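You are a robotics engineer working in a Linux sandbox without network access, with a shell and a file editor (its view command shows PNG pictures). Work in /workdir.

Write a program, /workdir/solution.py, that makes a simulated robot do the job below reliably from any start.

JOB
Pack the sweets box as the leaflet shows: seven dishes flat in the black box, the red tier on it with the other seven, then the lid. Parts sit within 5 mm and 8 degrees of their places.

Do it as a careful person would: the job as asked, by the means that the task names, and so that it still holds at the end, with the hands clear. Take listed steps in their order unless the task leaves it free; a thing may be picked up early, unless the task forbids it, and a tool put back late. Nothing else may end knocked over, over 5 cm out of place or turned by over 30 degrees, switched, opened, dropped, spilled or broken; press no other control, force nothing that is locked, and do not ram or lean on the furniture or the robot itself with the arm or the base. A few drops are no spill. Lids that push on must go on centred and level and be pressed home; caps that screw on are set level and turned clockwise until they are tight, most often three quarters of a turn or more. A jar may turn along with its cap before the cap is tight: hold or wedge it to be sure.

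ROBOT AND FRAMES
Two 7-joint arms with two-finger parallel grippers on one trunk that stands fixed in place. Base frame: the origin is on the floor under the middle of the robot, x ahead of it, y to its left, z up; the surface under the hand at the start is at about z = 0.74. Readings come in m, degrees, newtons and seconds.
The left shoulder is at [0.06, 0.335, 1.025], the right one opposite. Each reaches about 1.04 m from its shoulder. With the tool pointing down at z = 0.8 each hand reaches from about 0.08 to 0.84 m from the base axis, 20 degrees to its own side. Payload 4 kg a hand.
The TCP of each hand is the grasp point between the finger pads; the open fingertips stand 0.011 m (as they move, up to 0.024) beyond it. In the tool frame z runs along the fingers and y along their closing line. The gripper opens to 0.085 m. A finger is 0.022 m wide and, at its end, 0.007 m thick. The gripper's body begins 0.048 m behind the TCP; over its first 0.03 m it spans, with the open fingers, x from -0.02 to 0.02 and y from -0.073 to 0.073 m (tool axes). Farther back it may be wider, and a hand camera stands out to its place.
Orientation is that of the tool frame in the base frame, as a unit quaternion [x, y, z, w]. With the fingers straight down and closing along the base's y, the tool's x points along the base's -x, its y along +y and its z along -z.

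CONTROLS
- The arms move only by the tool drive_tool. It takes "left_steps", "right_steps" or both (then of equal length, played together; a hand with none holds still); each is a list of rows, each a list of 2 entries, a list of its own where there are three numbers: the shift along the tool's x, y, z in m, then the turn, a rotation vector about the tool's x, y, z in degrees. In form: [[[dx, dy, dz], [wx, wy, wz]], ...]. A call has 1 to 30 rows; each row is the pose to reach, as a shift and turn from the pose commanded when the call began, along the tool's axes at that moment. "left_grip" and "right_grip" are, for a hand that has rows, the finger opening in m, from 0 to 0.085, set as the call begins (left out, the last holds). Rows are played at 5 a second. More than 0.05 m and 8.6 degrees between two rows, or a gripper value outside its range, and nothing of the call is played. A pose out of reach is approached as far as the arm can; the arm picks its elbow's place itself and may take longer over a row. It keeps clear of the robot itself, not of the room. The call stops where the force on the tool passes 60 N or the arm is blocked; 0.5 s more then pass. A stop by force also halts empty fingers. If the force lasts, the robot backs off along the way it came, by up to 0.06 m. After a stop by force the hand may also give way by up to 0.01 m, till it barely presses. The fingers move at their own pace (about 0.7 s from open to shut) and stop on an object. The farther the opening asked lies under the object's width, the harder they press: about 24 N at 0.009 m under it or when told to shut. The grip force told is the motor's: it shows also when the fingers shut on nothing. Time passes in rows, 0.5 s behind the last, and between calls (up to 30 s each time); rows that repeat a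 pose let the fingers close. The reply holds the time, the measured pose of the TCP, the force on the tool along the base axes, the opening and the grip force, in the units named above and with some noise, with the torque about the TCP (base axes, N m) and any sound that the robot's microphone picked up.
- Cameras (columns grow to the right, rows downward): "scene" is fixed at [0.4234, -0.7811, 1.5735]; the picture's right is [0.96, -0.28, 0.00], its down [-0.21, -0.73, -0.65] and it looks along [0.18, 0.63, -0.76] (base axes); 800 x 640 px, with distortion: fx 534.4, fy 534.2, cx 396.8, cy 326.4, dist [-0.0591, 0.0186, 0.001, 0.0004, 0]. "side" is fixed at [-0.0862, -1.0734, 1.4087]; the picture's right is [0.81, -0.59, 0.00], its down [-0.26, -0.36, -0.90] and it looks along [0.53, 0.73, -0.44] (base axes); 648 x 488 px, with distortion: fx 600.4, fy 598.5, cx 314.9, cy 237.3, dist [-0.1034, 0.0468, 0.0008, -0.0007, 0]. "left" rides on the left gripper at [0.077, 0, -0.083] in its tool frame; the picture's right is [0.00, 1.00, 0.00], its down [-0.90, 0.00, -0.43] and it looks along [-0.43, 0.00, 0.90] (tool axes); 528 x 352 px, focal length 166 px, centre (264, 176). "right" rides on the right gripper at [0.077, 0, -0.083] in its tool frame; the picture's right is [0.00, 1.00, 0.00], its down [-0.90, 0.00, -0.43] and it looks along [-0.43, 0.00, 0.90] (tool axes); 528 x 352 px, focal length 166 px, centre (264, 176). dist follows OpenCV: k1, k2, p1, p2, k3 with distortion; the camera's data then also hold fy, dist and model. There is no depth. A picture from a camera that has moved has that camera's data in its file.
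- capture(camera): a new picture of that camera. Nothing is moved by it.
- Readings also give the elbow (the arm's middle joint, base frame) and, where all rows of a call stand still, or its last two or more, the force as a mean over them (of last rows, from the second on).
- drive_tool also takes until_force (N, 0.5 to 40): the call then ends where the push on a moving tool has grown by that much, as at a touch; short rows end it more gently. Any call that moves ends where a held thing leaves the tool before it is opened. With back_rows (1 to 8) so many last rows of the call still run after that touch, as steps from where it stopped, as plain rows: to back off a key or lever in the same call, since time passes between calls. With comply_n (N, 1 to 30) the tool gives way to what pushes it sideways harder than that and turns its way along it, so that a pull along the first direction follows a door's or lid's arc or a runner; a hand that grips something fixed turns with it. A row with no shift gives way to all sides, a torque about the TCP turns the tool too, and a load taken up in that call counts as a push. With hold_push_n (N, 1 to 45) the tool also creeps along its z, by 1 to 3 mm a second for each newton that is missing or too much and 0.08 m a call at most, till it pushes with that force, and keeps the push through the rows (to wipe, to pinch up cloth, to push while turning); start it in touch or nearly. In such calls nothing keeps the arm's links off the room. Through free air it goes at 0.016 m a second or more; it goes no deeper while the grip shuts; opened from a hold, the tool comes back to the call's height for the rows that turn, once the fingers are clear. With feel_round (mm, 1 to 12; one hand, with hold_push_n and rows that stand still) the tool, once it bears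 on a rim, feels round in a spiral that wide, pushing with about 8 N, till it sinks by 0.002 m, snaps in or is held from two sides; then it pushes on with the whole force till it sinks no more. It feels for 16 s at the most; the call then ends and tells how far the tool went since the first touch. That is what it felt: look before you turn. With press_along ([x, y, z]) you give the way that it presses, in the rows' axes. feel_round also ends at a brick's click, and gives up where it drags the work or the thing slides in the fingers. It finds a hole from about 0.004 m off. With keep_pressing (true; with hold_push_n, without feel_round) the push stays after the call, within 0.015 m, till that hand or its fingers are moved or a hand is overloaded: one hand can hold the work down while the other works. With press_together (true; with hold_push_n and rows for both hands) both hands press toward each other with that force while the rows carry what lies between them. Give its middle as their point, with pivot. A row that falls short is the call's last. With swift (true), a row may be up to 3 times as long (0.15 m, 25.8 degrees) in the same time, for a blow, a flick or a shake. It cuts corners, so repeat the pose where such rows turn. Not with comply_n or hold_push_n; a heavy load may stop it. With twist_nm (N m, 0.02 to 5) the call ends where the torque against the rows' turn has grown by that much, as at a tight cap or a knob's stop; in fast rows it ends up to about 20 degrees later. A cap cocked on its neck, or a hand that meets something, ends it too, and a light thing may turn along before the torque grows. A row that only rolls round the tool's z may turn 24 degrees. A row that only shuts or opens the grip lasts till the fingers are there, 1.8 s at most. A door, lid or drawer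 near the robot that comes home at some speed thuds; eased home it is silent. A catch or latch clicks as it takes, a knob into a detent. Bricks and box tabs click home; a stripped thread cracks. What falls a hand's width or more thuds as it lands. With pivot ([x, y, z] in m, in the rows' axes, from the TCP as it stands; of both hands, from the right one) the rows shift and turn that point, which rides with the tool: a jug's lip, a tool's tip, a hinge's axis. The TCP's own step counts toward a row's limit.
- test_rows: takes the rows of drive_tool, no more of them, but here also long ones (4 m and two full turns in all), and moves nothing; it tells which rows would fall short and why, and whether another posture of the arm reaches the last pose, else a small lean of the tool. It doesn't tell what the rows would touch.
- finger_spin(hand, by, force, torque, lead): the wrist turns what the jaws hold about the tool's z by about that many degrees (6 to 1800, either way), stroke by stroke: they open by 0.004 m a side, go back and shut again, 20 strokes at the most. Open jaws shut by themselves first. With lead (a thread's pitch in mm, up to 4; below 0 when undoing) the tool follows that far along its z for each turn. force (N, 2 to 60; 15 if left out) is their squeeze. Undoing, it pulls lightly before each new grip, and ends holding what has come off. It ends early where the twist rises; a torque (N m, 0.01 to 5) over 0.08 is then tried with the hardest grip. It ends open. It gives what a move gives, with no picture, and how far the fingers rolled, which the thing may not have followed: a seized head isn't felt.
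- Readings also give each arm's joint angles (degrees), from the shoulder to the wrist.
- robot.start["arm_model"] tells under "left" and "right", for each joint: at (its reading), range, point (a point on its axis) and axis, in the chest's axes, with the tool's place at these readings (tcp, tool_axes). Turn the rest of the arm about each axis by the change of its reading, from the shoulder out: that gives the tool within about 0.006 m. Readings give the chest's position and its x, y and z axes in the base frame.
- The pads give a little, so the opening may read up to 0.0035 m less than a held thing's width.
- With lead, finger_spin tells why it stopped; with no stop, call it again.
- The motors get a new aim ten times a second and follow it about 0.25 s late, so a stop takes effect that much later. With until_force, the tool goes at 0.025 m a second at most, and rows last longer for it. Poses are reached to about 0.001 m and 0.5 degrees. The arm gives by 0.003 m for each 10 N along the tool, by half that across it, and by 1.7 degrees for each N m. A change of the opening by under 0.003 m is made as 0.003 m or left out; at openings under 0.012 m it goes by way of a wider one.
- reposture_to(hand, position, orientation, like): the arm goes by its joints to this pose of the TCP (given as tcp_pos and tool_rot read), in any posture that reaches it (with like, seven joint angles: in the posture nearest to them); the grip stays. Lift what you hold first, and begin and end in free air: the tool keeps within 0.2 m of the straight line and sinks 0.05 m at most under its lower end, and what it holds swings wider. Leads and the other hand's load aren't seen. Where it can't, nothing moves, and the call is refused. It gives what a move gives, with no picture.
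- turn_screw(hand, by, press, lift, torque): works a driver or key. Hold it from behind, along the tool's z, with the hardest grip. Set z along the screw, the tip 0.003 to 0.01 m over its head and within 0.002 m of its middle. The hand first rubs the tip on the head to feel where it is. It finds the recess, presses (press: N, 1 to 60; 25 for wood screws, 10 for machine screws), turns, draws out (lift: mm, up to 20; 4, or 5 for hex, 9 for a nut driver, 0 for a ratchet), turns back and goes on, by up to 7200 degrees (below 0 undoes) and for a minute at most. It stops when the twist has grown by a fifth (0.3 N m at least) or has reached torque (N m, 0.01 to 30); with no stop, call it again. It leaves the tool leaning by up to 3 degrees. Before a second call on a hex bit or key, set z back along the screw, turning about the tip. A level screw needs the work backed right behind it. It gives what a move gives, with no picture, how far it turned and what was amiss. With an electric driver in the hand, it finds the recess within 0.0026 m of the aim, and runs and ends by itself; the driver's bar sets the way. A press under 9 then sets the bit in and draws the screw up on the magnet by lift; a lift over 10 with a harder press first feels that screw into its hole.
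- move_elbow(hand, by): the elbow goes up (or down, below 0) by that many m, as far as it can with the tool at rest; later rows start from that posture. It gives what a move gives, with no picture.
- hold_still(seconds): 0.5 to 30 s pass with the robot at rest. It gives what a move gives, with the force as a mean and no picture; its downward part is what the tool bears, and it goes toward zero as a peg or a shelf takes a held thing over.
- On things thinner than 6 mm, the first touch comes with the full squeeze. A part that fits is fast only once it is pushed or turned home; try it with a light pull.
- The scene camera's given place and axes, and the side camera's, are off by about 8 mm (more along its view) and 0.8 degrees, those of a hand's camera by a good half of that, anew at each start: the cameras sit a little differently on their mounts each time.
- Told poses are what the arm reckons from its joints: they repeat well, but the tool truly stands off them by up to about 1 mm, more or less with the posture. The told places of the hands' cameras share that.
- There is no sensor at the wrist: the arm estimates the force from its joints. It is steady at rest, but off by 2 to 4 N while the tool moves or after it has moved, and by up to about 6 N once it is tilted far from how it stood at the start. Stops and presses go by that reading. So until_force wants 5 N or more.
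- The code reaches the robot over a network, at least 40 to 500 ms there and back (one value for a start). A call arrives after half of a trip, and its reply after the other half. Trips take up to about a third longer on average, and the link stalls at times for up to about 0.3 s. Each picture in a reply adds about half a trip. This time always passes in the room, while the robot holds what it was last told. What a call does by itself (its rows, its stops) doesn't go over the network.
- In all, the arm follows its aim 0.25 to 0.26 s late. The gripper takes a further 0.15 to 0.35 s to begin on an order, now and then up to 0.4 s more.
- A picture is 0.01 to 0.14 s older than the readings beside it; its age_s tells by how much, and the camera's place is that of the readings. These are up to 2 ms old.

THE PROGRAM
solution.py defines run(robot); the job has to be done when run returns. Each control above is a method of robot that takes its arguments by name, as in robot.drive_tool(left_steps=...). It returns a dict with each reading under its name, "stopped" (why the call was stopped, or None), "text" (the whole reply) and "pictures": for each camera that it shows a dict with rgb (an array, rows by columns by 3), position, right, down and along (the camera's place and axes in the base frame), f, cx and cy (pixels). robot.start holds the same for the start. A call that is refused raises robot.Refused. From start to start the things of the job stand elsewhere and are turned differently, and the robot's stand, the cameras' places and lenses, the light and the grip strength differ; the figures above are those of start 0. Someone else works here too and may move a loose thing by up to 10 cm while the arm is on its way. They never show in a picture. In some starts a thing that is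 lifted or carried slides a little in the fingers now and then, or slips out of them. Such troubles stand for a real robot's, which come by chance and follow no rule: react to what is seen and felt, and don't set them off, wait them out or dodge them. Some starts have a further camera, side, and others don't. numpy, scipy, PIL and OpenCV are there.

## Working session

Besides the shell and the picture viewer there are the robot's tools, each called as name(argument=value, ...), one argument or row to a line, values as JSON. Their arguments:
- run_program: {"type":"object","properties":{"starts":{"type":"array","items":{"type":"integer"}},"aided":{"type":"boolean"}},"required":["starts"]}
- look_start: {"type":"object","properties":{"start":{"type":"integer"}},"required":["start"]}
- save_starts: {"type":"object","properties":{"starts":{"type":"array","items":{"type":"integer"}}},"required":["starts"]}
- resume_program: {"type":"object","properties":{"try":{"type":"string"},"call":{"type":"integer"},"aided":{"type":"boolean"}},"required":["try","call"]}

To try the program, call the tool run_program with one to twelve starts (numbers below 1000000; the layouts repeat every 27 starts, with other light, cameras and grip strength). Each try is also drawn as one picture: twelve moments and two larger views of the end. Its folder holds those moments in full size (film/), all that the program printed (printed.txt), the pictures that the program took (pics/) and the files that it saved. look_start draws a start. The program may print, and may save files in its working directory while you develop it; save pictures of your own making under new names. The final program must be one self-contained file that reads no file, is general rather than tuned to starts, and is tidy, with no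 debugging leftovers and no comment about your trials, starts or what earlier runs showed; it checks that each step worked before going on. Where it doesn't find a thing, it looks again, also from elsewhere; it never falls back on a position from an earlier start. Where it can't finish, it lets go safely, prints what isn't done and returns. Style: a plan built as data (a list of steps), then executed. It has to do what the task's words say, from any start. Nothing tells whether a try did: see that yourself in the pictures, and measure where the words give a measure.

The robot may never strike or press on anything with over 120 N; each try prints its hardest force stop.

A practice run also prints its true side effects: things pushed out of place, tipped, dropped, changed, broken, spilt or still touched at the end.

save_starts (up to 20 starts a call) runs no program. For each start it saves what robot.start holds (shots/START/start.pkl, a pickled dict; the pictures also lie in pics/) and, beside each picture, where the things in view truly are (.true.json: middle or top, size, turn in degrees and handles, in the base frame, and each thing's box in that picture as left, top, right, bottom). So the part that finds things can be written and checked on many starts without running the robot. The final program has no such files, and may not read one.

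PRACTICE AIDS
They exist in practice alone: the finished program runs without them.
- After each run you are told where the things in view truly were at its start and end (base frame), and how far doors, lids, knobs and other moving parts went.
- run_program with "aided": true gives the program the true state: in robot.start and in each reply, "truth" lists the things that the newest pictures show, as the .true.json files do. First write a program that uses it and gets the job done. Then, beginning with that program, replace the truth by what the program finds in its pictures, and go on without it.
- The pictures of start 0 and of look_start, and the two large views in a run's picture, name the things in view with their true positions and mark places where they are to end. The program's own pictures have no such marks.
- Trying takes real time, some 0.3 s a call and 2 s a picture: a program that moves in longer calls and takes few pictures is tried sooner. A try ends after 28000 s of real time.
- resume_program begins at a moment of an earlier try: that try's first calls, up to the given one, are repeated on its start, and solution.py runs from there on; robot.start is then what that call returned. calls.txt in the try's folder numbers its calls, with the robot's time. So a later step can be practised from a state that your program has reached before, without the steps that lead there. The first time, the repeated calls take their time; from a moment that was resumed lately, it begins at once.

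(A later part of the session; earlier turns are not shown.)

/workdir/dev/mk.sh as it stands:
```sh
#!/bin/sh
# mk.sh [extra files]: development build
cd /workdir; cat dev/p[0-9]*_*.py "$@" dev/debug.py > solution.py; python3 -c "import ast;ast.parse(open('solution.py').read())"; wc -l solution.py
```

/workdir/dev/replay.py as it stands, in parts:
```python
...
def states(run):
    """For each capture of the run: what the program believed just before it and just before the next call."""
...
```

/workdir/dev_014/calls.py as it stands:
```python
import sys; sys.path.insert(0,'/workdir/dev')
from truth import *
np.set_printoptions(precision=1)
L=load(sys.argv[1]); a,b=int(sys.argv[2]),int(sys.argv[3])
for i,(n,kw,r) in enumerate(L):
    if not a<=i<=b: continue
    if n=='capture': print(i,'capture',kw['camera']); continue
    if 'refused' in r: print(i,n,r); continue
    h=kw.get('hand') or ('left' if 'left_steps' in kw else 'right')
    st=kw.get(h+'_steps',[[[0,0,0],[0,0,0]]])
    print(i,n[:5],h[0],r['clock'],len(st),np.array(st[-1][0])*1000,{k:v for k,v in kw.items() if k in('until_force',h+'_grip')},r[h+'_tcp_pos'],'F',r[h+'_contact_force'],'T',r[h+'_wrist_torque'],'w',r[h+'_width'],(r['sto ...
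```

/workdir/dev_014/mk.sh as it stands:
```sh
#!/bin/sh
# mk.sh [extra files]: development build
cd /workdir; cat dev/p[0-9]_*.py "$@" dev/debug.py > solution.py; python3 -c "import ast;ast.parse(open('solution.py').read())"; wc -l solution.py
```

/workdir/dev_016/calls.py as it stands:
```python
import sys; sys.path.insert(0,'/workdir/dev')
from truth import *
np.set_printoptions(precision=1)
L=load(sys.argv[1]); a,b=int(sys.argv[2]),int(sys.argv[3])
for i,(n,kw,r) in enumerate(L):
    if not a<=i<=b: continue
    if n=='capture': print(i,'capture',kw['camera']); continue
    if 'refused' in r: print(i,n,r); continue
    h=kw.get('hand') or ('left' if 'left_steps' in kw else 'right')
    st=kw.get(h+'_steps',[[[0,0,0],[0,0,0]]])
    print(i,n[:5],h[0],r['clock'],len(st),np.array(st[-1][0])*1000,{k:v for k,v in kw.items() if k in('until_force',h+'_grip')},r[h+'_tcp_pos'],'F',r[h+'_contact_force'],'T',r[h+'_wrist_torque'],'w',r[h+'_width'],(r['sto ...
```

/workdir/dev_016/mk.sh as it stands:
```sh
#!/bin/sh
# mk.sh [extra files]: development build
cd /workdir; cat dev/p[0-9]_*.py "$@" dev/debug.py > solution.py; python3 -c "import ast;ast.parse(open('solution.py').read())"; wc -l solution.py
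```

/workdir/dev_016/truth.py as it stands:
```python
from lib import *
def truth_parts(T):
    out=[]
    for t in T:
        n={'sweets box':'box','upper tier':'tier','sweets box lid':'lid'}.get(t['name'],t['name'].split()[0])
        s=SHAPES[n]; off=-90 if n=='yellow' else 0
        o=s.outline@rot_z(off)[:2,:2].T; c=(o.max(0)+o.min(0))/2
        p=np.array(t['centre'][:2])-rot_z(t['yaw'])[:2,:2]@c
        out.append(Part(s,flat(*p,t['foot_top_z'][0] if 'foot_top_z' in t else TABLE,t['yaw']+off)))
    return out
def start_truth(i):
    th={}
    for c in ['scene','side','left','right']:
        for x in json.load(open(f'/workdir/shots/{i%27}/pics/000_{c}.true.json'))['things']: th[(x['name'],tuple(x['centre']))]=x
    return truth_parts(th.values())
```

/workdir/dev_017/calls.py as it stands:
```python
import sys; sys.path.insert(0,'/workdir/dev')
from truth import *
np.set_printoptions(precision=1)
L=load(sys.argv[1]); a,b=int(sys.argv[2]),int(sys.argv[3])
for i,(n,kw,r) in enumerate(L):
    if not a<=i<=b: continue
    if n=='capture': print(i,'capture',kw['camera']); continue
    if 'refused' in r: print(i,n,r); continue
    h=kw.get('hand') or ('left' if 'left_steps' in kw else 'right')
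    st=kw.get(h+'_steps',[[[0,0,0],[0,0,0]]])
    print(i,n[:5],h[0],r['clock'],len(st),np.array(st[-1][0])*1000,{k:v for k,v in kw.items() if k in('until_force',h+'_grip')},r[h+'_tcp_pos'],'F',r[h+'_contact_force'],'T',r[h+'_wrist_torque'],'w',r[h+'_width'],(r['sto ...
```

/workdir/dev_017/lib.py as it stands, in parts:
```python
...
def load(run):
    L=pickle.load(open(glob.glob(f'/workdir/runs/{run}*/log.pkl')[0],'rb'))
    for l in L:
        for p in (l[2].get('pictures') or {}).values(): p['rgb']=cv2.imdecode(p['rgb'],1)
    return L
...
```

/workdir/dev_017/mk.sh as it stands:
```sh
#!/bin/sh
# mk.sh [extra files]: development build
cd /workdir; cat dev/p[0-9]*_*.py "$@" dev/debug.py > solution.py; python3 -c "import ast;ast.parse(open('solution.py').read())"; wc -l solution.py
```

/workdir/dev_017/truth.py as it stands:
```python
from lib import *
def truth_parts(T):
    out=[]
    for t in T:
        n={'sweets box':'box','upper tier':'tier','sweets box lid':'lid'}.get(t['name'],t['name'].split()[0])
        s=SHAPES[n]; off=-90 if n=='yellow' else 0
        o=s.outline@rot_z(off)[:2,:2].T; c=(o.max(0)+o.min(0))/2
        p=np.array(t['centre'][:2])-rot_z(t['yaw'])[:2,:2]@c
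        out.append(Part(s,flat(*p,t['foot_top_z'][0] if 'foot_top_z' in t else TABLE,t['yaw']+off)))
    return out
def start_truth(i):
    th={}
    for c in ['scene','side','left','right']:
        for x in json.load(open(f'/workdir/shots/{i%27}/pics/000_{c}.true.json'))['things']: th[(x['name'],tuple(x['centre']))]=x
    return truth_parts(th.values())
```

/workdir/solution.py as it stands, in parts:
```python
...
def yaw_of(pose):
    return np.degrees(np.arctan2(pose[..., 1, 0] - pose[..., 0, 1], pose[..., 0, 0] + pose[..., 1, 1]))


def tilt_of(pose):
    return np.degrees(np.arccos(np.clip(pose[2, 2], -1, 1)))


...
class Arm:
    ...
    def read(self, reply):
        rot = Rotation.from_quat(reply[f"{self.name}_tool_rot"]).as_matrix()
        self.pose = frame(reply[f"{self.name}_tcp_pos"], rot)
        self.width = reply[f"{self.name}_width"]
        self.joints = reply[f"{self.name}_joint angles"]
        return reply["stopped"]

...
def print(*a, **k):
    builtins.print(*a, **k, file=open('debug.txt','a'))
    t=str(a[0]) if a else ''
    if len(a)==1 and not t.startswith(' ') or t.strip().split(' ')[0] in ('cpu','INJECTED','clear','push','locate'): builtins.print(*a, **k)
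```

```bash
cd /workdir && cp -r dev dev_020 && cat > dev/final.sh <<'EOF'
#!/bin/sh
# final build: no debug lines, no recorder
cd /workdir; cat dev/p[0-9]*_*.py | grep -v '# DBG$' > solution.py; python3 -c "import ast;ast.parse(open('solution.py').read())"; wc -l solution.py
EOF
sh dev/final.sh && sh dev/mk.sh
```

```text
2036 solution.py
2094 solution.py
```

run_program(
  starts=[11,12,14,15,16,17],
)

```text
start 11: the program ran to its end; ended at 672 s after 277 calls; force stops 0; side effects: none; picture: runs/021_start11/film.png
truly, at the start (base frame, m): sweets box middle [0.569, -0.026, 0.769], turned -83.0 degrees; upper tier middle [0.846, 0.179, 0.772], turned -77.0 degrees; sweets box lid middle [0.86, -0.11, 0.759], turned -88.0 degrees; red red date dish middle [0.525, 0.367, 0.762], turned -5.0 degrees; red red date dish middle [0.489, 0.255, 0.762], turned 94.0 degrees; green pumpkin seed dish middle [0.671, 0.161, 0.762], turned 22.0 degrees; blue dried plum dish middle [0.5, 0.124, 0.762], turned -6.0 degrees; white lotus seed dish middle [0.646, 0.267, 0.762], turned 3.0 degrees; yellow candied ginger dish middle [0.781, 0.392, 0.762], turned 38.0 degrees; yellow candied ginger dish middle [0.664, 0.376, 0.762], turned 92.0 degrees; teal melon seed dish middle [0.63, -0.353, 0.762], turned -91.0 degrees; teal melon seed dish middle [0.635, -0.182, 0.762], turned -10.0 degrees; purple longan dish middle [0.779, -0.307, 0.762], turned 63.0 degrees; purple longan dish middle [0.513, -0.211, 0.762], turned 80.0 degrees; pink peanut dish middle [0.643, -0.433, 0.762], turned -160.0 degrees; pink peanut dish middle [0.511, -0.36, 0.762], turned -98.0 degrees
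truly, at the end (base frame, m): sweets box middle [0.569, -0.027, 0.769], turned -83.0 degrees; upper tier middle [0.569, -0.027, 0.824], turned -84.0 degrees; sweets box lid middle [0.569, -0.026, 0.869], turned -84.0 degrees; red red date dish middle [0.613, -0.021, 0.768], turned -83.0 degrees; red red date dish middle [0.564, 0.017, 0.768], turned 6.0 degrees; green pumpkin seed dish middle [0.529, -0.076, 0.768], turned -84.0 degrees; blue dried plum dish middle [0.502, -0.012, 0.768], turned 97.0 degrees; white lotus seed dish middle [0.573, -0.069, 0.768], turned 7.0 degrees; yellow candied ginger dish middle [0.619, -0.087, 0.768], turned 6.0 degrees; yellow candied ginger dish middle [0.546, -0.029, 0.768], turned -82.0 degrees; teal melon seed dish middle [0.62, 0.022, 0.826], turned 6.0 degrees; teal melon seed dish middle [0.52, -0.076, 0.826], turned -173.0 degrees; purple longan dish middle [0.629, -0.064, 0.826], turned -173.0 degrees; purple longan dish middle [0.51, 0.01, 0.826], turned 6.0 degrees; pink peanut dish middle [0.577, -0.089, 0.826], turned -173.0 degrees; pink peanut dish middle [0.562, 0.036, 0.826], turned 6.0 degrees
The box is packed.
cpu 61 calls 278 pictures 71

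start 12: the program ran to its end; ended at 676 s after 289 calls; force stops 0; side effects: none; picture: runs/021_start12/film.png
truly, at the start (base frame, m): sweets box middle [0.564, -0.242, 0.769], turned -98.0 degrees; upper tier middle [0.815, -0.154, 0.772], turned -99.0 degrees; sweets box lid middle [0.785, -0.382, 0.759], turned 75.0 degrees; red red date dish middle [0.671, 0.282, 0.762], turned -91.0 degrees; red red date dish middle [0.501, 0.108, 0.762], turned 90.0 degrees; green pumpkin seed dish middle [0.657, -0.055, 0.762], turned 8.0 degrees; blue dried plum dish middle [0.523, -0.018, 0.762], turned -9.0 degrees; white lotus seed dish middle [0.821, 0.114, 0.762], turned 1.0 degrees; yellow candied ginger dish middle [0.542, -0.1, 0.762], turned -180.0 degrees; yellow candied ginger dish middle [0.648, 0.08, 0.762], turned 77.0 degrees; teal melon seed dish middle [0.36, -0.448, 0.762], turned -17.0 degrees; teal melon seed dish middle [0.616, -0.424, 0.762], turned -10.0 degrees; purple longan dish middle [0.573, -0.664, 0.762], turned 98.0 degrees; purple longan dish middle [0.394, -0.343, 0.762], turned -103.0 degrees; pink peanut dish middle [0.423, -0.649, 0.762], turned -65.0 degrees; pink peanut dish middle [0.607, -0.542, 0.762], turned 52.0 degrees
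truly, at the end (base frame, m): sweets box middle [0.564, -0.242, 0.769], turned -98.0 degrees; upper tier middle [0.564, -0.242, 0.824], turned -98.0 degrees; sweets box lid middle [0.565, -0.242, 0.869], turned 82.0 degrees; red red date dish middle [0.572, -0.198, 0.768], turned -8.0 degrees; red red date dish middle [0.609, -0.248, 0.768], turned -98.0 degrees; green pumpkin seed dish middle [0.515, -0.279, 0.768], turned -98.0 degrees; blue dried plum dish middle [0.505, -0.211, 0.768], turned -97.0 degrees; white lotus seed dish middle [0.559, -0.285, 0.768], turned -8.0 degrees; yellow candied ginger dish middle [0.598, -0.313, 0.768], turned -7.0 degrees; yellow candied ginger dish middle [0.542, -0.239, 0.768], turned -98.0 degrees; teal melon seed dish middle [0.599, -0.303, 0.826], turned -98.0 degrees; teal melon seed dish middle [0.53, -0.181, 0.826], turned 82.0 degrees; purple longan dish middle [0.516, -0.29, 0.826], turned 82.0 degrees; purple longan dish middle [0.615, -0.193, 0.826], turned -98.0 degrees; pink peanut dish middle [0.627, -0.251, 0.826], turned -99.0 degrees; pink peanut dish middle [0.503, -0.233, 0.826], turned 82.0 degrees
The box is packed.
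cpu 63 calls 290 pictures 77

start 14: the program ran to its end; ended at 644 s after 261 calls; force stops 0; side effects: none; picture: runs/021_start14/film.png
truly, at the start (base frame, m): sweets box middle [0.6, 0.019, 0.769], turned -94.0 degrees; upper tier middle [0.83, 0.145, 0.772], turned -91.0 degrees; sweets box lid middle [0.841, -0.078, 0.759], turned 2.0 degrees; red red date dish middle [0.488, 0.376, 0.762], turned 2.0 degrees; red red date dish middle [0.476, 0.287, 0.762], turned 93.0 degrees; green pumpkin seed dish middle [0.639, 0.184, 0.762], turned 1.0 degrees; blue dried plum dish middle [0.521, 0.167, 0.762], turned 8.0 degrees; white lotus seed dish middle [0.633, 0.297, 0.762], turned 2.0 degrees; yellow candied ginger dish middle [0.563, 0.249, 0.762], turned -1.0 degrees; yellow candied ginger dish middle [0.721, 0.384, 0.762], turned 83.0 degrees; teal melon seed dish middle [0.495, -0.416, 0.762], turned 177.0 degrees; teal melon seed dish middle [0.834, -0.25, 0.762], turned -106.0 degrees; purple longan dish middle [0.78, -0.362, 0.762], turned -165.0 degrees; purple longan dish middle [0.464, -0.193, 0.762], turned -110.0 degrees; pink peanut dish middle [0.588, -0.418, 0.762], turned -68.0 degrees; pink peanut dish middle [0.664, -0.151, 0.762], turned 8.0 degrees
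truly, at the end (base frame, m): sweets box middle [0.601, 0.019, 0.769], turned -94.0 degrees; upper tier middle [0.601, 0.019, 0.824], turned -94.0 degrees; sweets box lid middle [0.602, 0.019, 0.869], turned -4.0 degrees; red red date dish middle [0.645, 0.016, 0.768], turned -94.0 degrees; red red date dish middle [0.605, 0.063, 0.768], turned -4.0 degrees; green pumpkin seed dish middle [0.552, -0.022, 0.768], turned -95.0 degrees; blue dried plum dish middle [0.539, 0.046, 0.768], turned 86.0 degrees; white lotus seed dish middle [0.598, -0.024, 0.768], turned -4.0 degrees; yellow candied ginger dish middle [0.638, -0.05, 0.768], turned -4.0 degrees; yellow candied ginger dish middle [0.578, 0.021, 0.768], turned -94.0 degrees; teal melon seed dish middle [0.66, 0.058, 0.826], turned -4.0 degrees; teal melon seed dish middle [0.544, -0.018, 0.826], turned 176.0 degrees; purple longan dish middle [0.653, -0.028, 0.826], turned 176.0 degrees; purple longan dish middle [0.551, 0.065, 0.826], turned -4.0 degrees; pink peanut dish middle [0.596, -0.044, 0.826], turned 175.0 degrees; pink peanut dish middle [0.606, 0.082, 0.826], turned -4.0 degrees
The box is packed.
cpu 59 calls 262 pictures 68

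start 15: the program ran to its end; ended at 845 s after 339 calls; force stops 0; side effects: none; picture: runs/021_start15/film.png
truly, at the start (base frame, m): sweets box middle [0.531, -0.102, 0.769], turned -175.0 degrees; upper tier middle [0.824, 0.047, 0.772], turned -83.0 degrees; sweets box lid middle [0.831, -0.25, 0.759], turned -91.0 degrees; red red date dish middle [0.592, 0.304, 0.762], turned -1.0 degrees; red red date dish middle [0.485, 0.22, 0.762], turned 90.0 degrees; green pumpkin seed dish middle [0.629, 0.118, 0.762], turned 10.0 degrees; blue dried plum dish middle [0.501, 0.074, 0.762], turned -2.0 degrees; white lotus seed dish middle [0.643, 0.22, 0.762], turned -1.0 degrees; yellow candied ginger dish middle [0.482, 0.423, 0.762], turned -175.0 degrees; yellow candied ginger dish middle [0.736, 0.359, 0.762], turned 95.0 degrees; teal melon seed dish middle [0.524, -0.431, 0.762], turned 69.0 degrees; teal melon seed dish middle [0.787, -0.424, 0.762], turned -59.0 degrees; purple longan dish middle [0.643, -0.423, 0.762], turned -163.0 degrees; purple longan dish middle [0.494, -0.268, 0.762], turned 1.0 degrees; pink peanut dish middle [0.515, -0.551, 0.762], turned 5.0 degrees; pink peanut dish middle [0.68, -0.131, 0.762], turned -78.0 degrees
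truly, at the end (base frame, m): sweets box middle [0.531, -0.102, 0.769], turned -175.0 degrees; upper tier middle [0.532, -0.102, 0.824], turned -86.0 degrees; sweets box lid middle [0.532, -0.101, 0.869], turned -86.0 degrees; red red date dish middle [0.576, -0.098, 0.768], turned -85.0 degrees; red red date dish middle [0.528, -0.059, 0.768], turned 4.0 degrees; green pumpkin seed dish middle [0.492, -0.15, 0.768], turned -85.0 degrees; blue dried plum dish middle [0.466, -0.086, 0.768], turned 95.0 degrees; white lotus seed dish middle [0.536, -0.145, 0.768], turned 4.0 degrees; yellow candied ginger dish middle [0.51, -0.104, 0.768], turned -85.0 degrees; yellow candied ginger dish middle [0.58, -0.164, 0.768], turned 4.0 degrees; teal melon seed dish middle [0.584, -0.055, 0.826], turned 4.0 degrees; teal melon seed dish middle [0.48, -0.149, 0.826], turned -176.0 degrees; purple longan dish middle [0.473, -0.064, 0.826], turned 4.0 degrees; purple longan dish middle [0.59, -0.141, 0.826], turned -176.0 degrees; pink peanut dish middle [0.536, -0.165, 0.826], turned -176.0 degrees; pink peanut dish middle [0.527, -0.04, 0.826], turned 3.0 degrees
move the orange part: the right arm was stopped in row 7 (right hand): the held thing left the tool; the commanded pose is now the measured one
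move the orange part: the right arm was stopped in row 8 (right hand): the held thing left the tool; the commanded pose is now the measured one
   locate orange tilt 90 share 0.75 [ 0.646 -0.222  0.779] call 285
clear orange right tilt 90 rel 52 call 292
The box is packed.
cpu 86 calls 340 pictures 86

start 16: the program ran to its end; ended at 874 s after 358 calls; force stops 0; side effects: none; picture: runs/021_start16/film.png
truly, at the start (base frame, m): sweets box middle [0.574, 0.038, 0.769], turned -97.0 degrees; upper tier middle [0.853, 0.1, 0.772], turned -96.0 degrees; sweets box lid middle [0.775, -0.127, 0.759], turned 3.0 degrees; red red date dish middle [0.609, 0.377, 0.762], turned -3.0 degrees; red red date dish middle [0.509, 0.313, 0.762], turned 90.0 degrees; green pumpkin seed dish middle [0.769, 0.386, 0.762], turned -148.0 degrees; blue dried plum dish middle [0.556, 0.187, 0.762], turned -7.0 degrees; white lotus seed dish middle [0.713, 0.244, 0.762], turned -4.0 degrees; yellow candied ginger dish middle [0.527, 0.492, 0.762], turned -25.0 degrees; yellow candied ginger dish middle [0.84, 0.266, 0.762], turned -39.0 degrees; teal melon seed dish middle [0.465, -0.328, 0.762], turned 25.0 degrees; teal melon seed dish middle [0.719, -0.343, 0.762], turned -180.0 degrees; purple longan dish middle [0.699, -0.467, 0.762], turned -149.0 degrees; purple longan dish middle [0.445, -0.151, 0.762], turned 42.0 degrees; pink peanut dish middle [0.581, -0.473, 0.762], turned -112.0 degrees; pink peanut dish middle [0.602, -0.121, 0.762], turned 16.0 degrees
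truly, at the end (base frame, m): sweets box middle [0.576, 0.038, 0.769], turned -97.0 degrees; upper tier middle [0.576, 0.038, 0.824], turned 173.0 degrees; sweets box lid middle [0.577, 0.038, 0.869], turned -7.0 degrees; red red date dish middle [0.62, 0.032, 0.768], turned -97.0 degrees; red red date dish middle [0.582, 0.081, 0.768], turned -7.0 degrees; green pumpkin seed dish middle [0.526, -0.001, 0.768], turned -96.0 degrees; blue dried plum dish middle [0.515, 0.066, 0.768], turned 83.0 degrees; white lotus seed dish middle [0.571, -0.005, 0.768], turned -7.0 degrees; yellow candied ginger dish middle [0.609, -0.033, 0.768], turned -7.0 degrees; yellow candied ginger dish middle [0.553, 0.042, 0.768], turned -97.0 degrees; teal melon seed dish middle [0.637, 0.074, 0.826], turned -7.0 degrees; teal melon seed dish middle [0.517, 0.002, 0.826], turned 172.0 degrees; purple longan dish middle [0.626, -0.012, 0.826], turned 173.0 degrees; purple longan dish middle [0.527, 0.087, 0.826], turned -7.0 degrees; pink peanut dish middle [0.569, -0.025, 0.826], turned 173.0 degrees; pink peanut dish middle [0.584, 0.101, 0.826], turned -7.0 degrees
move the white part: the left arm was stopped in row 6 (left hand): the held thing left the tool; the commanded pose is now the measured one
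clear red left tilt 0 rel 0 call 152
The box is packed.
cpu 88 calls 359 pictures 103

start 17: the program ran to its end; ended at 936 s after 392 calls; force stops 0; side effects: none; picture: runs/021_start17/film.png
truly, at the start (base frame, m): sweets box middle [0.551, -0.082, 0.769], turned -92.0 degrees; upper tier middle [0.814, 0.054, 0.772], turned -79.0 degrees; sweets box lid middle [0.814, -0.175, 0.759], turned -94.0 degrees; red red date dish middle [0.501, 0.298, 0.762], turned 26.0 degrees; red red date dish middle [0.463, 0.176, 0.762], turned 93.0 degrees; green pumpkin seed dish middle [0.635, 0.1, 0.762], turned 7.0 degrees; blue dried plum dish middle [0.513, 0.058, 0.762], turned 7.0 degrees; white lotus seed dish middle [0.62, 0.185, 0.762], turned 2.0 degrees; yellow candied ginger dish middle [0.726, 0.238, 0.762], turned 171.0 degrees; yellow candied ginger dish middle [0.656, 0.365, 0.762], turned -137.0 degrees; teal melon seed dish middle [0.583, -0.446, 0.762], turned -176.0 degrees; teal melon seed dish middle [0.672, -0.316, 0.762], turned 2.0 degrees; purple longan dish middle [0.692, -0.43, 0.762], turned 152.0 degrees; purple longan dish middle [0.457, -0.349, 0.762], turned 100.0 degrees; pink peanut dish middle [0.607, -0.583, 0.762], turned -135.0 degrees; pink peanut dish middle [0.548, -0.255, 0.762], turned 24.0 degrees
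truly, at the end (base frame, m): sweets box middle [0.551, -0.082, 0.769], turned -92.0 degrees; upper tier middle [0.552, -0.082, 0.824], turned -92.0 degrees; sweets box lid middle [0.551, -0.083, 0.869], turned -92.0 degrees; red red date dish middle [0.596, -0.084, 0.768], turned -92.0 degrees; red red date dish middle [0.554, -0.038, 0.768], turned -2.0 degrees; green pumpkin seed dish middle [0.505, -0.125, 0.768], turned -92.0 degrees; blue dried plum dish middle [0.489, -0.058, 0.768], turned 88.0 degrees; white lotus seed dish middle [0.55, -0.125, 0.768], turned -2.0 degrees; yellow candied ginger dish middle [0.592, -0.149, 0.768], turned -2.0 degrees; yellow candied ginger dish middle [0.529, -0.081, 0.768], turned -92.0 degrees; teal melon seed dish middle [0.495, -0.123, 0.826], turned 177.0 degrees; teal melon seed dish middle [0.609, -0.041, 0.826], turned -2.0 degrees; purple longan dish middle [0.605, -0.127, 0.826], turned 178.0 degrees; purple longan dish middle [0.499, -0.037, 0.826], turned -2.0 degrees; pink peanut dish middle [0.555, -0.019, 0.826], turned -2.0 degrees; pink peanut dish middle [0.549, -0.145, 0.826], turned 178.0 degrees
move the red part: the left arm was stopped in row 7 (left hand): the held thing left the tool; the commanded pose is now the measured one
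move the green part: the left arm was stopped in row 8 (left hand): the held thing left the tool; the commanded pose is now the measured one
move the pink part: the right arm was stopped in row 7 (right hand): the held thing left the tool; the commanded pose is now the measured one
move the pink part: the right arm was stopped in row 6 (right hand): the held thing left the tool; the commanded pose is now the measured one
   locate pink tilt 88 share 0.56 [ 0.709 -0.512  0.763] call 287
clear pink right tilt 88 rel -74 call 294
move the pink part: the right arm fell short
put the pink dish into the tier: the right arm fell short
raise the hand: the right arm fell short
move the pink part: the right arm was stopped in row 5 (right hand): the held thing left the tool; the commanded pose is now the measured one
The box is packed.
cpu 115 calls 393 pictures 105
```

View /workdir/runs/021_start12/film.png

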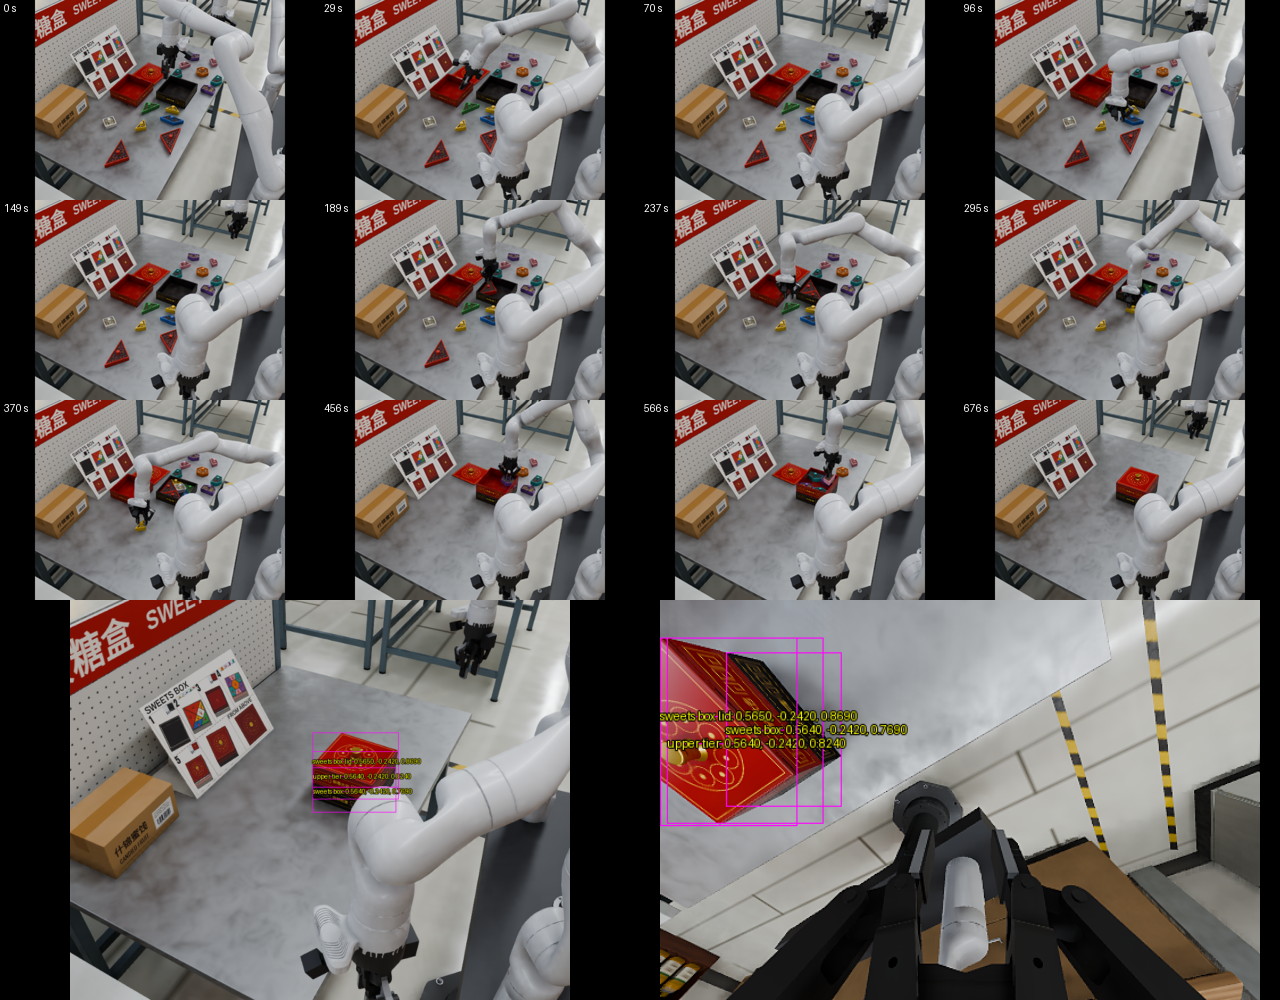

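```bash
cd /workdir && grep -n -A32 "move the white part" runs/021_start16/debug.txt | cut -c1-170; echo; grep -n -A30 "locate pink" runs/021_start17/debug.txt | cut -c1-170; ls runs/021_start12 runs/021_start12/film
```

```text
39:move the white part: the left arm was stopped in row 6 (left hand): the held thing left the tool; the commanded pose is now the measured one
40-   found white call 145 [17.9 39.6 -77.1 -0.4 0.1 -7.9]
41-   settle white tilt 2 share 0.75 [0.681 0.196 0.754]
42-   settle refined tilt 0.7 share 0.86 [0.681 0.196 0.752]
43-   settle refined tilt 0.8 share 0.86 [0.681 0.196 0.752]
44-clear red left tilt 0 rel 0 call 152
45-      gauge 0.86 248 [-3.0 -1.3 -0.6 -0.3 0.1 -0.1] 0.86 248 [-3.3 -1.5 -0.8 -0.5 0.3 -0.0]
46-   target off [3.0 1.1 0.6 0.3 -0.1 0.1] None
47-put the white dish into the box left True 0.0 tilt 0 call 165
48-   pick off [-0.9 -0.2 -0.4 -0.0 -0.1 -0.0]
49-      gauge 0.77 92 [0.1 -0.4 0.3 0.1 0.2 0.0] 0.78 92 [0.1 -0.3 0.6 0.4 0.3 0.1]
50-   target off [-1.2 -4.5 -0.3 -0.1 -0.2 0.2] 0.77 237 [0.14 0.14 0.06]
51-   down False [0.5 -0.3 0.9 -0.1 -0.2 0.2] call 175
52-      gauge 0.97 116 [0.0 0.2 -0.3 -0.0 -0.0 -0.0] 0.98 116 [-0.2 0.2 -0.7 0.0 0.2 -0.0]
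53-   after [0.0 0.2 -0.3 -0.0 -0.0 -0.0]
54-put the yellow dish into the box left True 2.0 tilt 15 call 178
55-   pick off [-1.0 -0.9 0.7 0.0 0.0 -0.1]
56-      gauge 0.74 76 [0.4 -0.2 0.0 0.1 -0.0 0.0] 0.74 76 [0.6 0.0 0.3 0.6 -0.5 -0.1]
57-   target off [-0.2 -0.1 -0.0 -0.1 0.0 -0.1] 0.86 250 [0.09 0.11 0.06]
58-   down False [-0.6 1.0 0.8 0.0 0.1 -0.1] call 188
59-      gauge 0.95 119 [-0.7 1.1 -0.1 -0.0 -0.0 -0.1] 0.95 119 [-0.6 1.2 -0.5 -0.0 -0.4 -0.1]
60-   after [-0.7 1.1 -0.1 -0.0 -0.0 -0.1]
61-   inspect
62-      red 0.00 [-58.1 180.7 -6.0 -0.1 0.1 44.8]
63-      red 0.91 [0.8 -0.1 -0.4 -0.0 0.1 -0.1]
64-      green 0.83 [-0.2 -0.1 0.0 -0.0 0.1 0.5]
65-      blue 0.88 [0.8 -0.6 0.1 -0.0 0.1 0.2]
66-      yellow 0.81 [-1.5 -0.4 -0.1 -0.1 0.1 0.3]
67-      white 0.94 [0.4 -0.2 -0.6 -0.0 0.1 0.1]
68-      yellow 0.93 [-0.6 1.0 0.0 -0.0 0.1 0.1]
69-   inspect
70-      red 0.00 [-57.8 180.1 -6.2 0.0 0.1 44.8]
71-      red 0.95 [0.8 -0.3 -0.3 0.1 0.1 -0.1]

121:   locate pink tilt 88 share 0.56 [ 0.709 -0.512  0.763] call 287
122-   settle pink tilt 88 share 0.60 [ 0.695 -0.506  0.762]
123-clear pink right tilt 88 rel -74 call 294
124-move the pink part: the right arm fell short
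125-put the pink dish into the tier: the right arm fell short
126-raise the hand: the right arm fell short
127-   found pink call 308 [136.8 2.7 -154.9 -72.8 12.8 157.8]
128-   settle pink tilt 1 share 0.83 [ 0.821 -0.503  0.754]
129-   settle refined tilt 0.5 share 0.92 [ 0.821 -0.504  0.752]
130-   settle refined tilt 0.5 share 0.92 [ 0.821 -0.504  0.752]
131-put the pink dish into the tier right True 2.2 tilt 21 call 314
132-   pick off [0.0 0.6 1.4 0.1 -0.5 0.0]
133-move the pink part: the right arm was stopped in row 5 (right hand): the held thing left the tool; the commanded pose is now the measured one
134-   found pink call 324 [-14.4 -6.8 -43.3 0.1 0.0 -1.9]
135-   settle pink tilt 2 share 0.82 [ 0.807 -0.51   0.754]
136-   settle refined tilt 0.4 share 0.92 [ 0.807 -0.511  0.752]
137-   settle refined tilt 0.4 share 0.92 [ 0.807 -0.511  0.753]
138-put the pink dish into the tier right True 1.9 tilt 21 call 330
139-   pick off [-0.0 0.1 0.9 -0.1 -0.4 0.1]
140-      gauge 0.68 103 [-0.0 -0.5 0.5 -0.1 -0.0 -0.2] 0.68 103 [-0.0 -0.5 1.3 -0.5 -0.1 -0.2]
141-   target off [-0.6 0.6 -0.6 0.1 0.0 0.3] 0.75 167 [0.17 0.21 0.1 ]
142-   down False [0.8 0.1 0.4 -0.1 0.2 -0.2] call 340
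143-      gauge 0.88 81 [1.6 -0.4 0.2 -0.0 0.0 0.0] 0.88 81 [1.5 -0.6 0.4 -0.5 0.0 0.0]
144-   after [1.6 -0.4 0.2 -0.0 0.0 0.0]
145-put the pink dish into the tier right True 0.6 tilt 0 call 343
146-   pick off [0.2 0.2 -0.0 -0.0 0.0 -0.1]
147-      gauge 0.67 78 [0.1 0.5 0.1 -0.2 0.0 0.5] 0.68 78 [0.1 0.4 0.6 -0.7 0.1 0.5]
148-   target off [-0.0 -0.4 -0.1 0.2 -0.0 -0.3] 0.80 197 [0.07 0.17 0.07]
149-   down False [-0.3 0.6 0.6 -0.2 -0.2 -0.2] call 353
150-      gauge 0.64 114 [-0.4 0.3 -0.2 0.0 -0.0 0.4] 0.68 99 [-0.4 0.4 -0.3 0.2 0.0 0.4]
151-   after [-0.4 0.3 -0.2 0.0 -0.0 0.4]
runs/021_start12:
calls.txt
debug.txt
film
film.png
log.pkl
pics
printed.txt
solution.py
states.pkl

runs/021_start12/film:
00_0s.png
01_29s.png
02_70s.png
03_96s.png
04_149s.png
05_189s.png
06_237s.png
07_295s.png
08_370s.png
09_456s.png
10_566s.png
11_676s.png
```

```bash
cd /workdir && cat dev/replay.py tmp/ov.py dev/calls.py && cat > tmp/st.py <<'EOF'
import sys,pickle,numpy as np
sys.path.insert(0,'/workdir')
import solution as S
run=sys.argv[1]; a,b=int(sys.argv[2]),int(sys.argv[3]); idx=[int(x) for x in sys.argv[4].split(',')]
st=pickle.load(open(f'/workdir/runs/{run}/states.pkl','rb'))
for k,s in sorted(st['shots'].items()):
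    if a<=k<=b:
        out=[]
        for i in idx:
            n,p,t=s['after']['parts'][i]
            out.append(n+(' None' if p is None else ' %s %.1f t%.1f'%(np.round(p[:3,3]*1000,1),S.yaw_of(p),S.tilt_of(p))))
        print(k,s['hand'],np.round(s['tool'][:3,3],3),' | '.join(out))
EOF
OMP_NUM_THREADS=1 python3 tmp/st.py 021_start16 95 165 0,3,4
```

```text
# replay.py RUN: run the code of that run (or, with 'cur', the current code) on the recorded replies
import sys; sys.path.insert(0,'/workdir/dev')
from truth import *
import types
class End(BaseException): pass
class Replay:
    class Refused(Exception): pass
    def __init__(s,L): s.L=L; s.k=0; s.start=L[0][2]
    @property
    def log(s): return s.L[:s.k+1]
    def __getattr__(s,name):
        def call(**kw):
            if s.k+1>=len(s.L): raise End('log over')
            n,k,r=s.L[s.k+1]
            if n!=name or set(k)!=set(kw): raise End(f'diverged at {s.k+1}: {name} {set(kw)} vs {n} {set(k)}')
            s.k+=1
            if 'refused' in r: raise s.Refused(r['refused'])
            return r
        return call
def module_of(run):
    m=types.ModuleType('sol'); sys.modules['sol']=m
    exec(compile(open(f'/workdir/runs/{run}/solution.py').read(),'sol','exec'),m.__dict__); return m
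def states(run):
    """For each capture of the run: what the program believed just before it and just before the next call."""
    fn=f'/workdir/tmp/states_{run}.pkl'
    if os.path.exists(f'/workdir/runs/{run}/states.pkl'): fn=f'/workdir/runs/{run}/states.pkl'
    if os.path.exists(fn): return {**pickle.load(open(fn,'rb')),'old':run<'016'}
    m=module_of(run); R=Replay(load(run)); plan=m.make_plan(); P=m.Packer(m.Slippy(R) if hasattr(m,'Slippy') else R,plan); out={}
    def snap():
        sc=P.scene; ix=lambda p: None if p is None else sc.parts.index(p)
        return dict(parts=[(p.name,None if p.pose is None else p.pose.copy(),ix(p.tray)) for p in sc.parts],held=ix(sc.held))
    ol=m.Arm.look; op=m.Arm.play; last=[None]
    def close():
        if last[0] is not None: out[last[0]]['after']=snap(); last[0]=None
    def look(self):
        close(); b=snap(); v=ol(self); out[R.k]=dict(hand=self.name,tool=self.pose,width=self.width,before=b); last[0]=R.k; return v
    def play(self,*a,**k): close(); return op(self,*a,**k)
    m.Arm.look=look; m.Arm.play=play; m.print=lambda *a,**k: None
    try:
        for s in plan: getattr(P,s.action)(s)
    except (End,Exception) as e: print('replay ended:',e)
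    close()
    res=dict(shots=out,mounts={a.name:a.mount.pose for a in P.arms}); pickle.dump(res,open(fn,'wb')); return res
OLD={'pink':[0,-.002279,0],'purple':[.00265,-.000837,0],'teal':[-.00265,-.000837,0]}
def shot(L,S,k,when='before'):
    """(view, scene) of capture k with the current code."""
    s=S['shots'][k]; pic=L[k][2]['pictures'][s['hand']]
    v=View(pic,Mount(S['mounts'][s['hand']],True),s['tool'],s['width']); v.rgb=pic['rgb']
    sc=Scene()
    for p,(n,pose,t) in zip(sc.parts,s[when]['parts']): p.pose=pose if pose is None or not S.get('old') else pose@frame(OLD.get(n,[0,0,0])); p.tray=None if t is None else sc.parts[t]
    sc.held=None if s[when]['held'] is None else sc.parts[s[when]['held']]
    return v,sc
if __name__=='__main__':
    for run in sys.argv[1:]: S=states(run); print(run,len(S['shots']),{h:mmdeg(difference(m,np.eye(4))) for h,m in S['mounts'].items()})
# ov.py RUN calls scale cols [when] : overlay beliefs
import sys; sys.path.insert(0,'/workdir/dev')
from replay import *
run=sys.argv[1]; L=load(run); S=states(run); ims=[]
ks=[int(k) for k in sys.argv[2].split(',')]; sc_=float(sys.argv[3]); when=sys.argv[5] if len(sys.argv)>5 else 'after'
gam=float(sys.argv[6]) if len(sys.argv)>6 else 1
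for k in ks:
    k=min(S['shots'],key=lambda j:abs(j-k)); v,sc=shot(L,S,k,'after' if when=='raw' else when)
    im=draw(v,np.uint8(255*(v.rgb/255)**gam),[] if when=='raw' else [p for p in sc.known() if not sc.covered(p)],sc_); cv2.putText(im,str(k),(4,20),0,0.7,(0,255,0),2); ims.append(im)
mont(ims,int(sys.argv[4]),'/workdir/tmp/m1.png'); print('ok')
import sys; sys.path.insert(0,'/workdir/dev')
from truth import *
np.set_printoptions(precision=3)
L=load(sys.argv[1]); a,b=int(sys.argv[2]),int(sys.argv[3])
for i,(n,kw,r) in enumerate(L):
    if not a<=i<=b: continue
    if n=='capture': print(i,'capture',kw['camera']); continue
    if 'refused' in r: print(i,n,r); continue
    h=kw.get('hand') or ('left' if 'left_steps' in kw else 'right')
    st=kw.get(h+'_steps',[[[0,0,0],[0,0,0]]])
    print(i,n[:5],h[0],r['clock'],len(st),np.int32(np.round(np.r_[np.array(st[-1][0])*1000,st[-1][1]])),{k:v for k,v in kw.items() if k in('until_force',h+'_grip')},r[h+'_tcp_pos'],'F',r[h+'_contact_force'],'w',r[h+'_width'],(r['stopped'] or '')[:90], [round(j) for j in r[h+'_joint angles']] if len(sys.argv)>4 else '')
100 left [ 0.51  -0.012  0.872] box [577.1  37.9 740.4] -96.8 t0.1 | red [634.7  31.3 745.9] -96.8 t0.1 | red [584.5  95.1 745.5] -6.9 t0.0
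105 left [ 0.51  -0.011  0.85 ] box [577.   38.1 740.2] -96.9 t0.1 | red [634.7  31.6 746. ] -96.9 t0.1 | red [584.6  95.3 745.6] -6.9 t0.0
107 left [0.556 0.187 0.849] box [576.4  37.4 739.8] -96.8 t0.0 | red [633.8  30.5 745.9] -97.0 t0.0 | red [584.3  93.9 745. ] -7.0 t0.0
113 left [0.551 0.067 0.87 ] box [577.2  38.1 740. ] -96.9 t0.1 | red [634.6  31.2 745.4] -96.9 t0.1 | red [584.7  94.8 745.5] -7.0 t0.0
118 left [0.515 0.068 0.849] box [576.8  38.1 740.1] -96.9 t0.1 | red [634.3  31.2 745.8] -97.0 t0.0 | red [584.4  94.8 745.8] -6.9 t0.1
120 left [0.524 0.488 0.849] box [576.8  38.1 740.1] -96.9 t0.1 | red [634.3  31.2 745.8] -97.0 t0.0 | red [584.4  94.8 745.8] -6.9 t0.1
126 left [ 0.61  -0.039  0.869] box [576.3  38.9 740.1] -96.9 t0.1 | red [633.7  32.1 745.7] -96.9 t0.1 | red [583.7  95.6 745.6] -6.8 t0.0
131 left [ 0.61  -0.038  0.849] box [576.4  38.7 740.2] -96.9 t0.1 | red [633.8  32.2 745.9] -96.9 t0.0 | red [583.8  95.6 745.7] -6.8 t0.0
133 left [0.713 0.242 0.848] box [576.4  38.7 740.2] -96.9 t0.1 | red [633.8  32.2 745.9] -96.9 t0.0 | red [583.8  95.6 745.7] -6.8 t0.0
142 left [0.537 0.061 0.898] box [577.2  37.9 739.9] -96.8 t0.1 | red [634.6  31.2 745. ] -96.9 t0.0 | red [584.6  94.8 745.2] -6.9 t0.0
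144 left [0.625 0.18  0.898] box [576.8  38.3 739.8] -96.8 t0.0 | red [633.7  31.1 745.2] -96.9 t0.1 | red [583.3  93.9 744.4] -6.8 t0.2
146 left [0.636 0.197 0.849] box [576.8  38.3 739.8] -96.8 t0.0 | red [633.7  31.1 745.2] -96.9 t0.1 | red [583.3  93.9 744.4] -6.8 t0.2
148 left [0.681 0.241 0.849] box [576.8  38.3 739.8] -96.8 t0.0 | red [633.7  31.1 745.2] -96.9 t0.1 | red [583.3  93.9 744.4] -6.8 t0.2
151 left [0.681 0.151 0.849] box [581.7  37.9 740.7] -97.0 t0.2 | red [633.9  26.5 745.9] -97.0 t0.1 | red [586.7  92.2 745.7] -7.2 t0.0
158 left [0.576 0.212 0.87 ] box [577.4  42.8 740. ] -96.9 t0.1 | red [573.3 210.2 815.6] -52.2 t0.4 | red [584.4  94.8 746.3] -7.1 t0.1
164 left [0.531 0.212 0.85 ] box [577.8  42.9 740.3] -97.0 t0.1 | red [577.  211.9 739.8] -52.3 t0.1 | red [584.4  94.3 746. ] -7.1 t0.1
```

```bash
cd /workdir && python3 dev/calls.py 021_start17 293 310 j
```

```text
293 capture right
294 drive r 709.0 20 [ 43 -14  50   5  17 -97] {'right_grip': np.float64(0.0328)} [0.6584, -0.4812, 0.9011] F [0.1, -2.0, 2.7] w 0.0328  [-6, 41, 4, 77, 11, 52, -19]
295 drive r 713.9 21 [-20 -12  81   0   0   0] {'until_force': 7} [0.6576, -0.4818, 0.8169] F [2.2, 1.1, 2.1] w 0.0328  [-6, 47, 5, 82, 12, 40, -22]
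296 drive r 716.5 10 [ 0  0 40  0  0  0] {'until_force': 7} [0.6642, -0.49, 0.7791] F [1.5, -0.2, 3.2] w 0.0328  [-6, 51, 5, 81, 12, 37, -22]
297 drive r 717.9 1 [0 0 0 0 0 0] {'right_grip': 0} [0.6642, -0.4899, 0.7793] F [1.3, -0.1, 3.5] w 0.0148  [-6, 51, 5, 81, 12, 37, -22]
298 drive r 721.3 14 [  33   20 -132    0    0    0] {} [0.6642, -0.4903, 0.9171] F [1.9, 1.4, 1.3] w 0.0148  [-7, 41, 4, 74, 10, 54, -18]
299 drive r 723.7 20 [  3  30 -17 -16 -33 -98] {} [0.6572, -0.4952, 0.9367] F [2.9, -0.6, 0.3] w 0.0148  [-2, 74, 9, 8, 23, 118, 21]
300 drive r 726.3 30 [ 75 -14  91   0   0   0] {'until_force': 7} [0.6647, -0.503, 0.9073] F [1.0, 0.1, -0.3] w 0.0148  [-3, 77, 10, 4, 22, 118, 21]
301 drive r 727.5 9 [23 -4 27  0  0  0] {'until_force': 7} [0.6662, -0.5042, 0.9019] F [1.8, 0.6, 2.2] w 0.0148  [-3, 79, 10, 2, 21, 118, 22]
302 drive r 728.7 1 [0 0 0 0 0 0] {'right_grip': 0.0238} [0.6663, -0.5041, 0.9021] F [1.7, 0.5, 2.3] w 0.0235  [-3, 79, 10, 2, 21, 118, 22]
303 drive r 730.4 9 [-66  29 -91   0   0   0] {} [0.6577, -0.4993, 0.9439] F [0.8, -0.7, 0.9] w 0.0235  [-1, 73, 34, 8, 0, 118, 24]
304 drive r 731.6 5 [-22  12 -32   0   0   0] {} [0.653, -0.4983, 0.9635] F [0.4, -0.5, 1.9] w 0.0235  [0, 71, 34, 10, 0, 118, 25]
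305 repos r 736.5 1 [0 0 0 0 0 0] {} [0.3204, -0.5197, 1.0498] F [1.2, -0.8, 2.5] w 0.0235  [-31, 3, 6, 103, 0, 74, 1]
306 drive r 739.7 13 [ 245 -217   99    0    0   -5] {'right_grip': 0.02} [0.6458, -0.4838, 0.9511] F [1.2, -1.1, 2.3] w 0.0197  [-16, 45, -2, 56, 2, 79, -16]
307 capture right
308 drive r 742.6 9 [123 -48  50   6  23 -30] {'right_grip': 0.02} [0.7764, -0.5034, 0.9012] F [-0.2, 2.0, 2.8] w 0.0197  [-22, 51, -12, 61, 4, 46, 14]
309 capture right
310 drive r 744.5 5 [  0 -60   0   0 -12   0] {'right_grip': 0.02} [0.7765, -0.4439, 0.9008] F [0.7, 0.5, 2.4] w 0.0197  [-12, 57, -8, 42, 5, 69, 7]
```

```bash
cd /workdir && OMP_NUM_THREADS=1 python3 tmp/ov.py 021_start16 151,158 2 1 after && cat dev/truth.py | head -60
```

```text
ok
from lib import *
def truth_parts(T):
    out=[]
    for t in T:
        n={'sweets box':'box','upper tier':'tier','sweets box lid':'lid'}.get(t['name'],t['name'].split()[0])
        s=SHAPES[n]; off=-90 if n=='yellow' else 0
        o=s.outline@rot_z(off)[:2,:2].T; c=(o.max(0)+o.min(0))/2
        p=np.array(t['centre'][:2])-rot_z(t['yaw'])[:2,:2]@c
        out.append(Part(s,flat(*p,t['foot_top_z'][0] if 'foot_top_z' in t else TABLE,t['yaw']+off)))
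    return out
def start_truth(i):
    th={}
    for c in ['scene','side','left','right']:
        for x in json.load(open(f'/workdir/shots/{i%27}/pics/000_{c}.true.json'))['things']: th[(x['name'],tuple(x['centre']))]=x
    return truth_parts(th.values())
```

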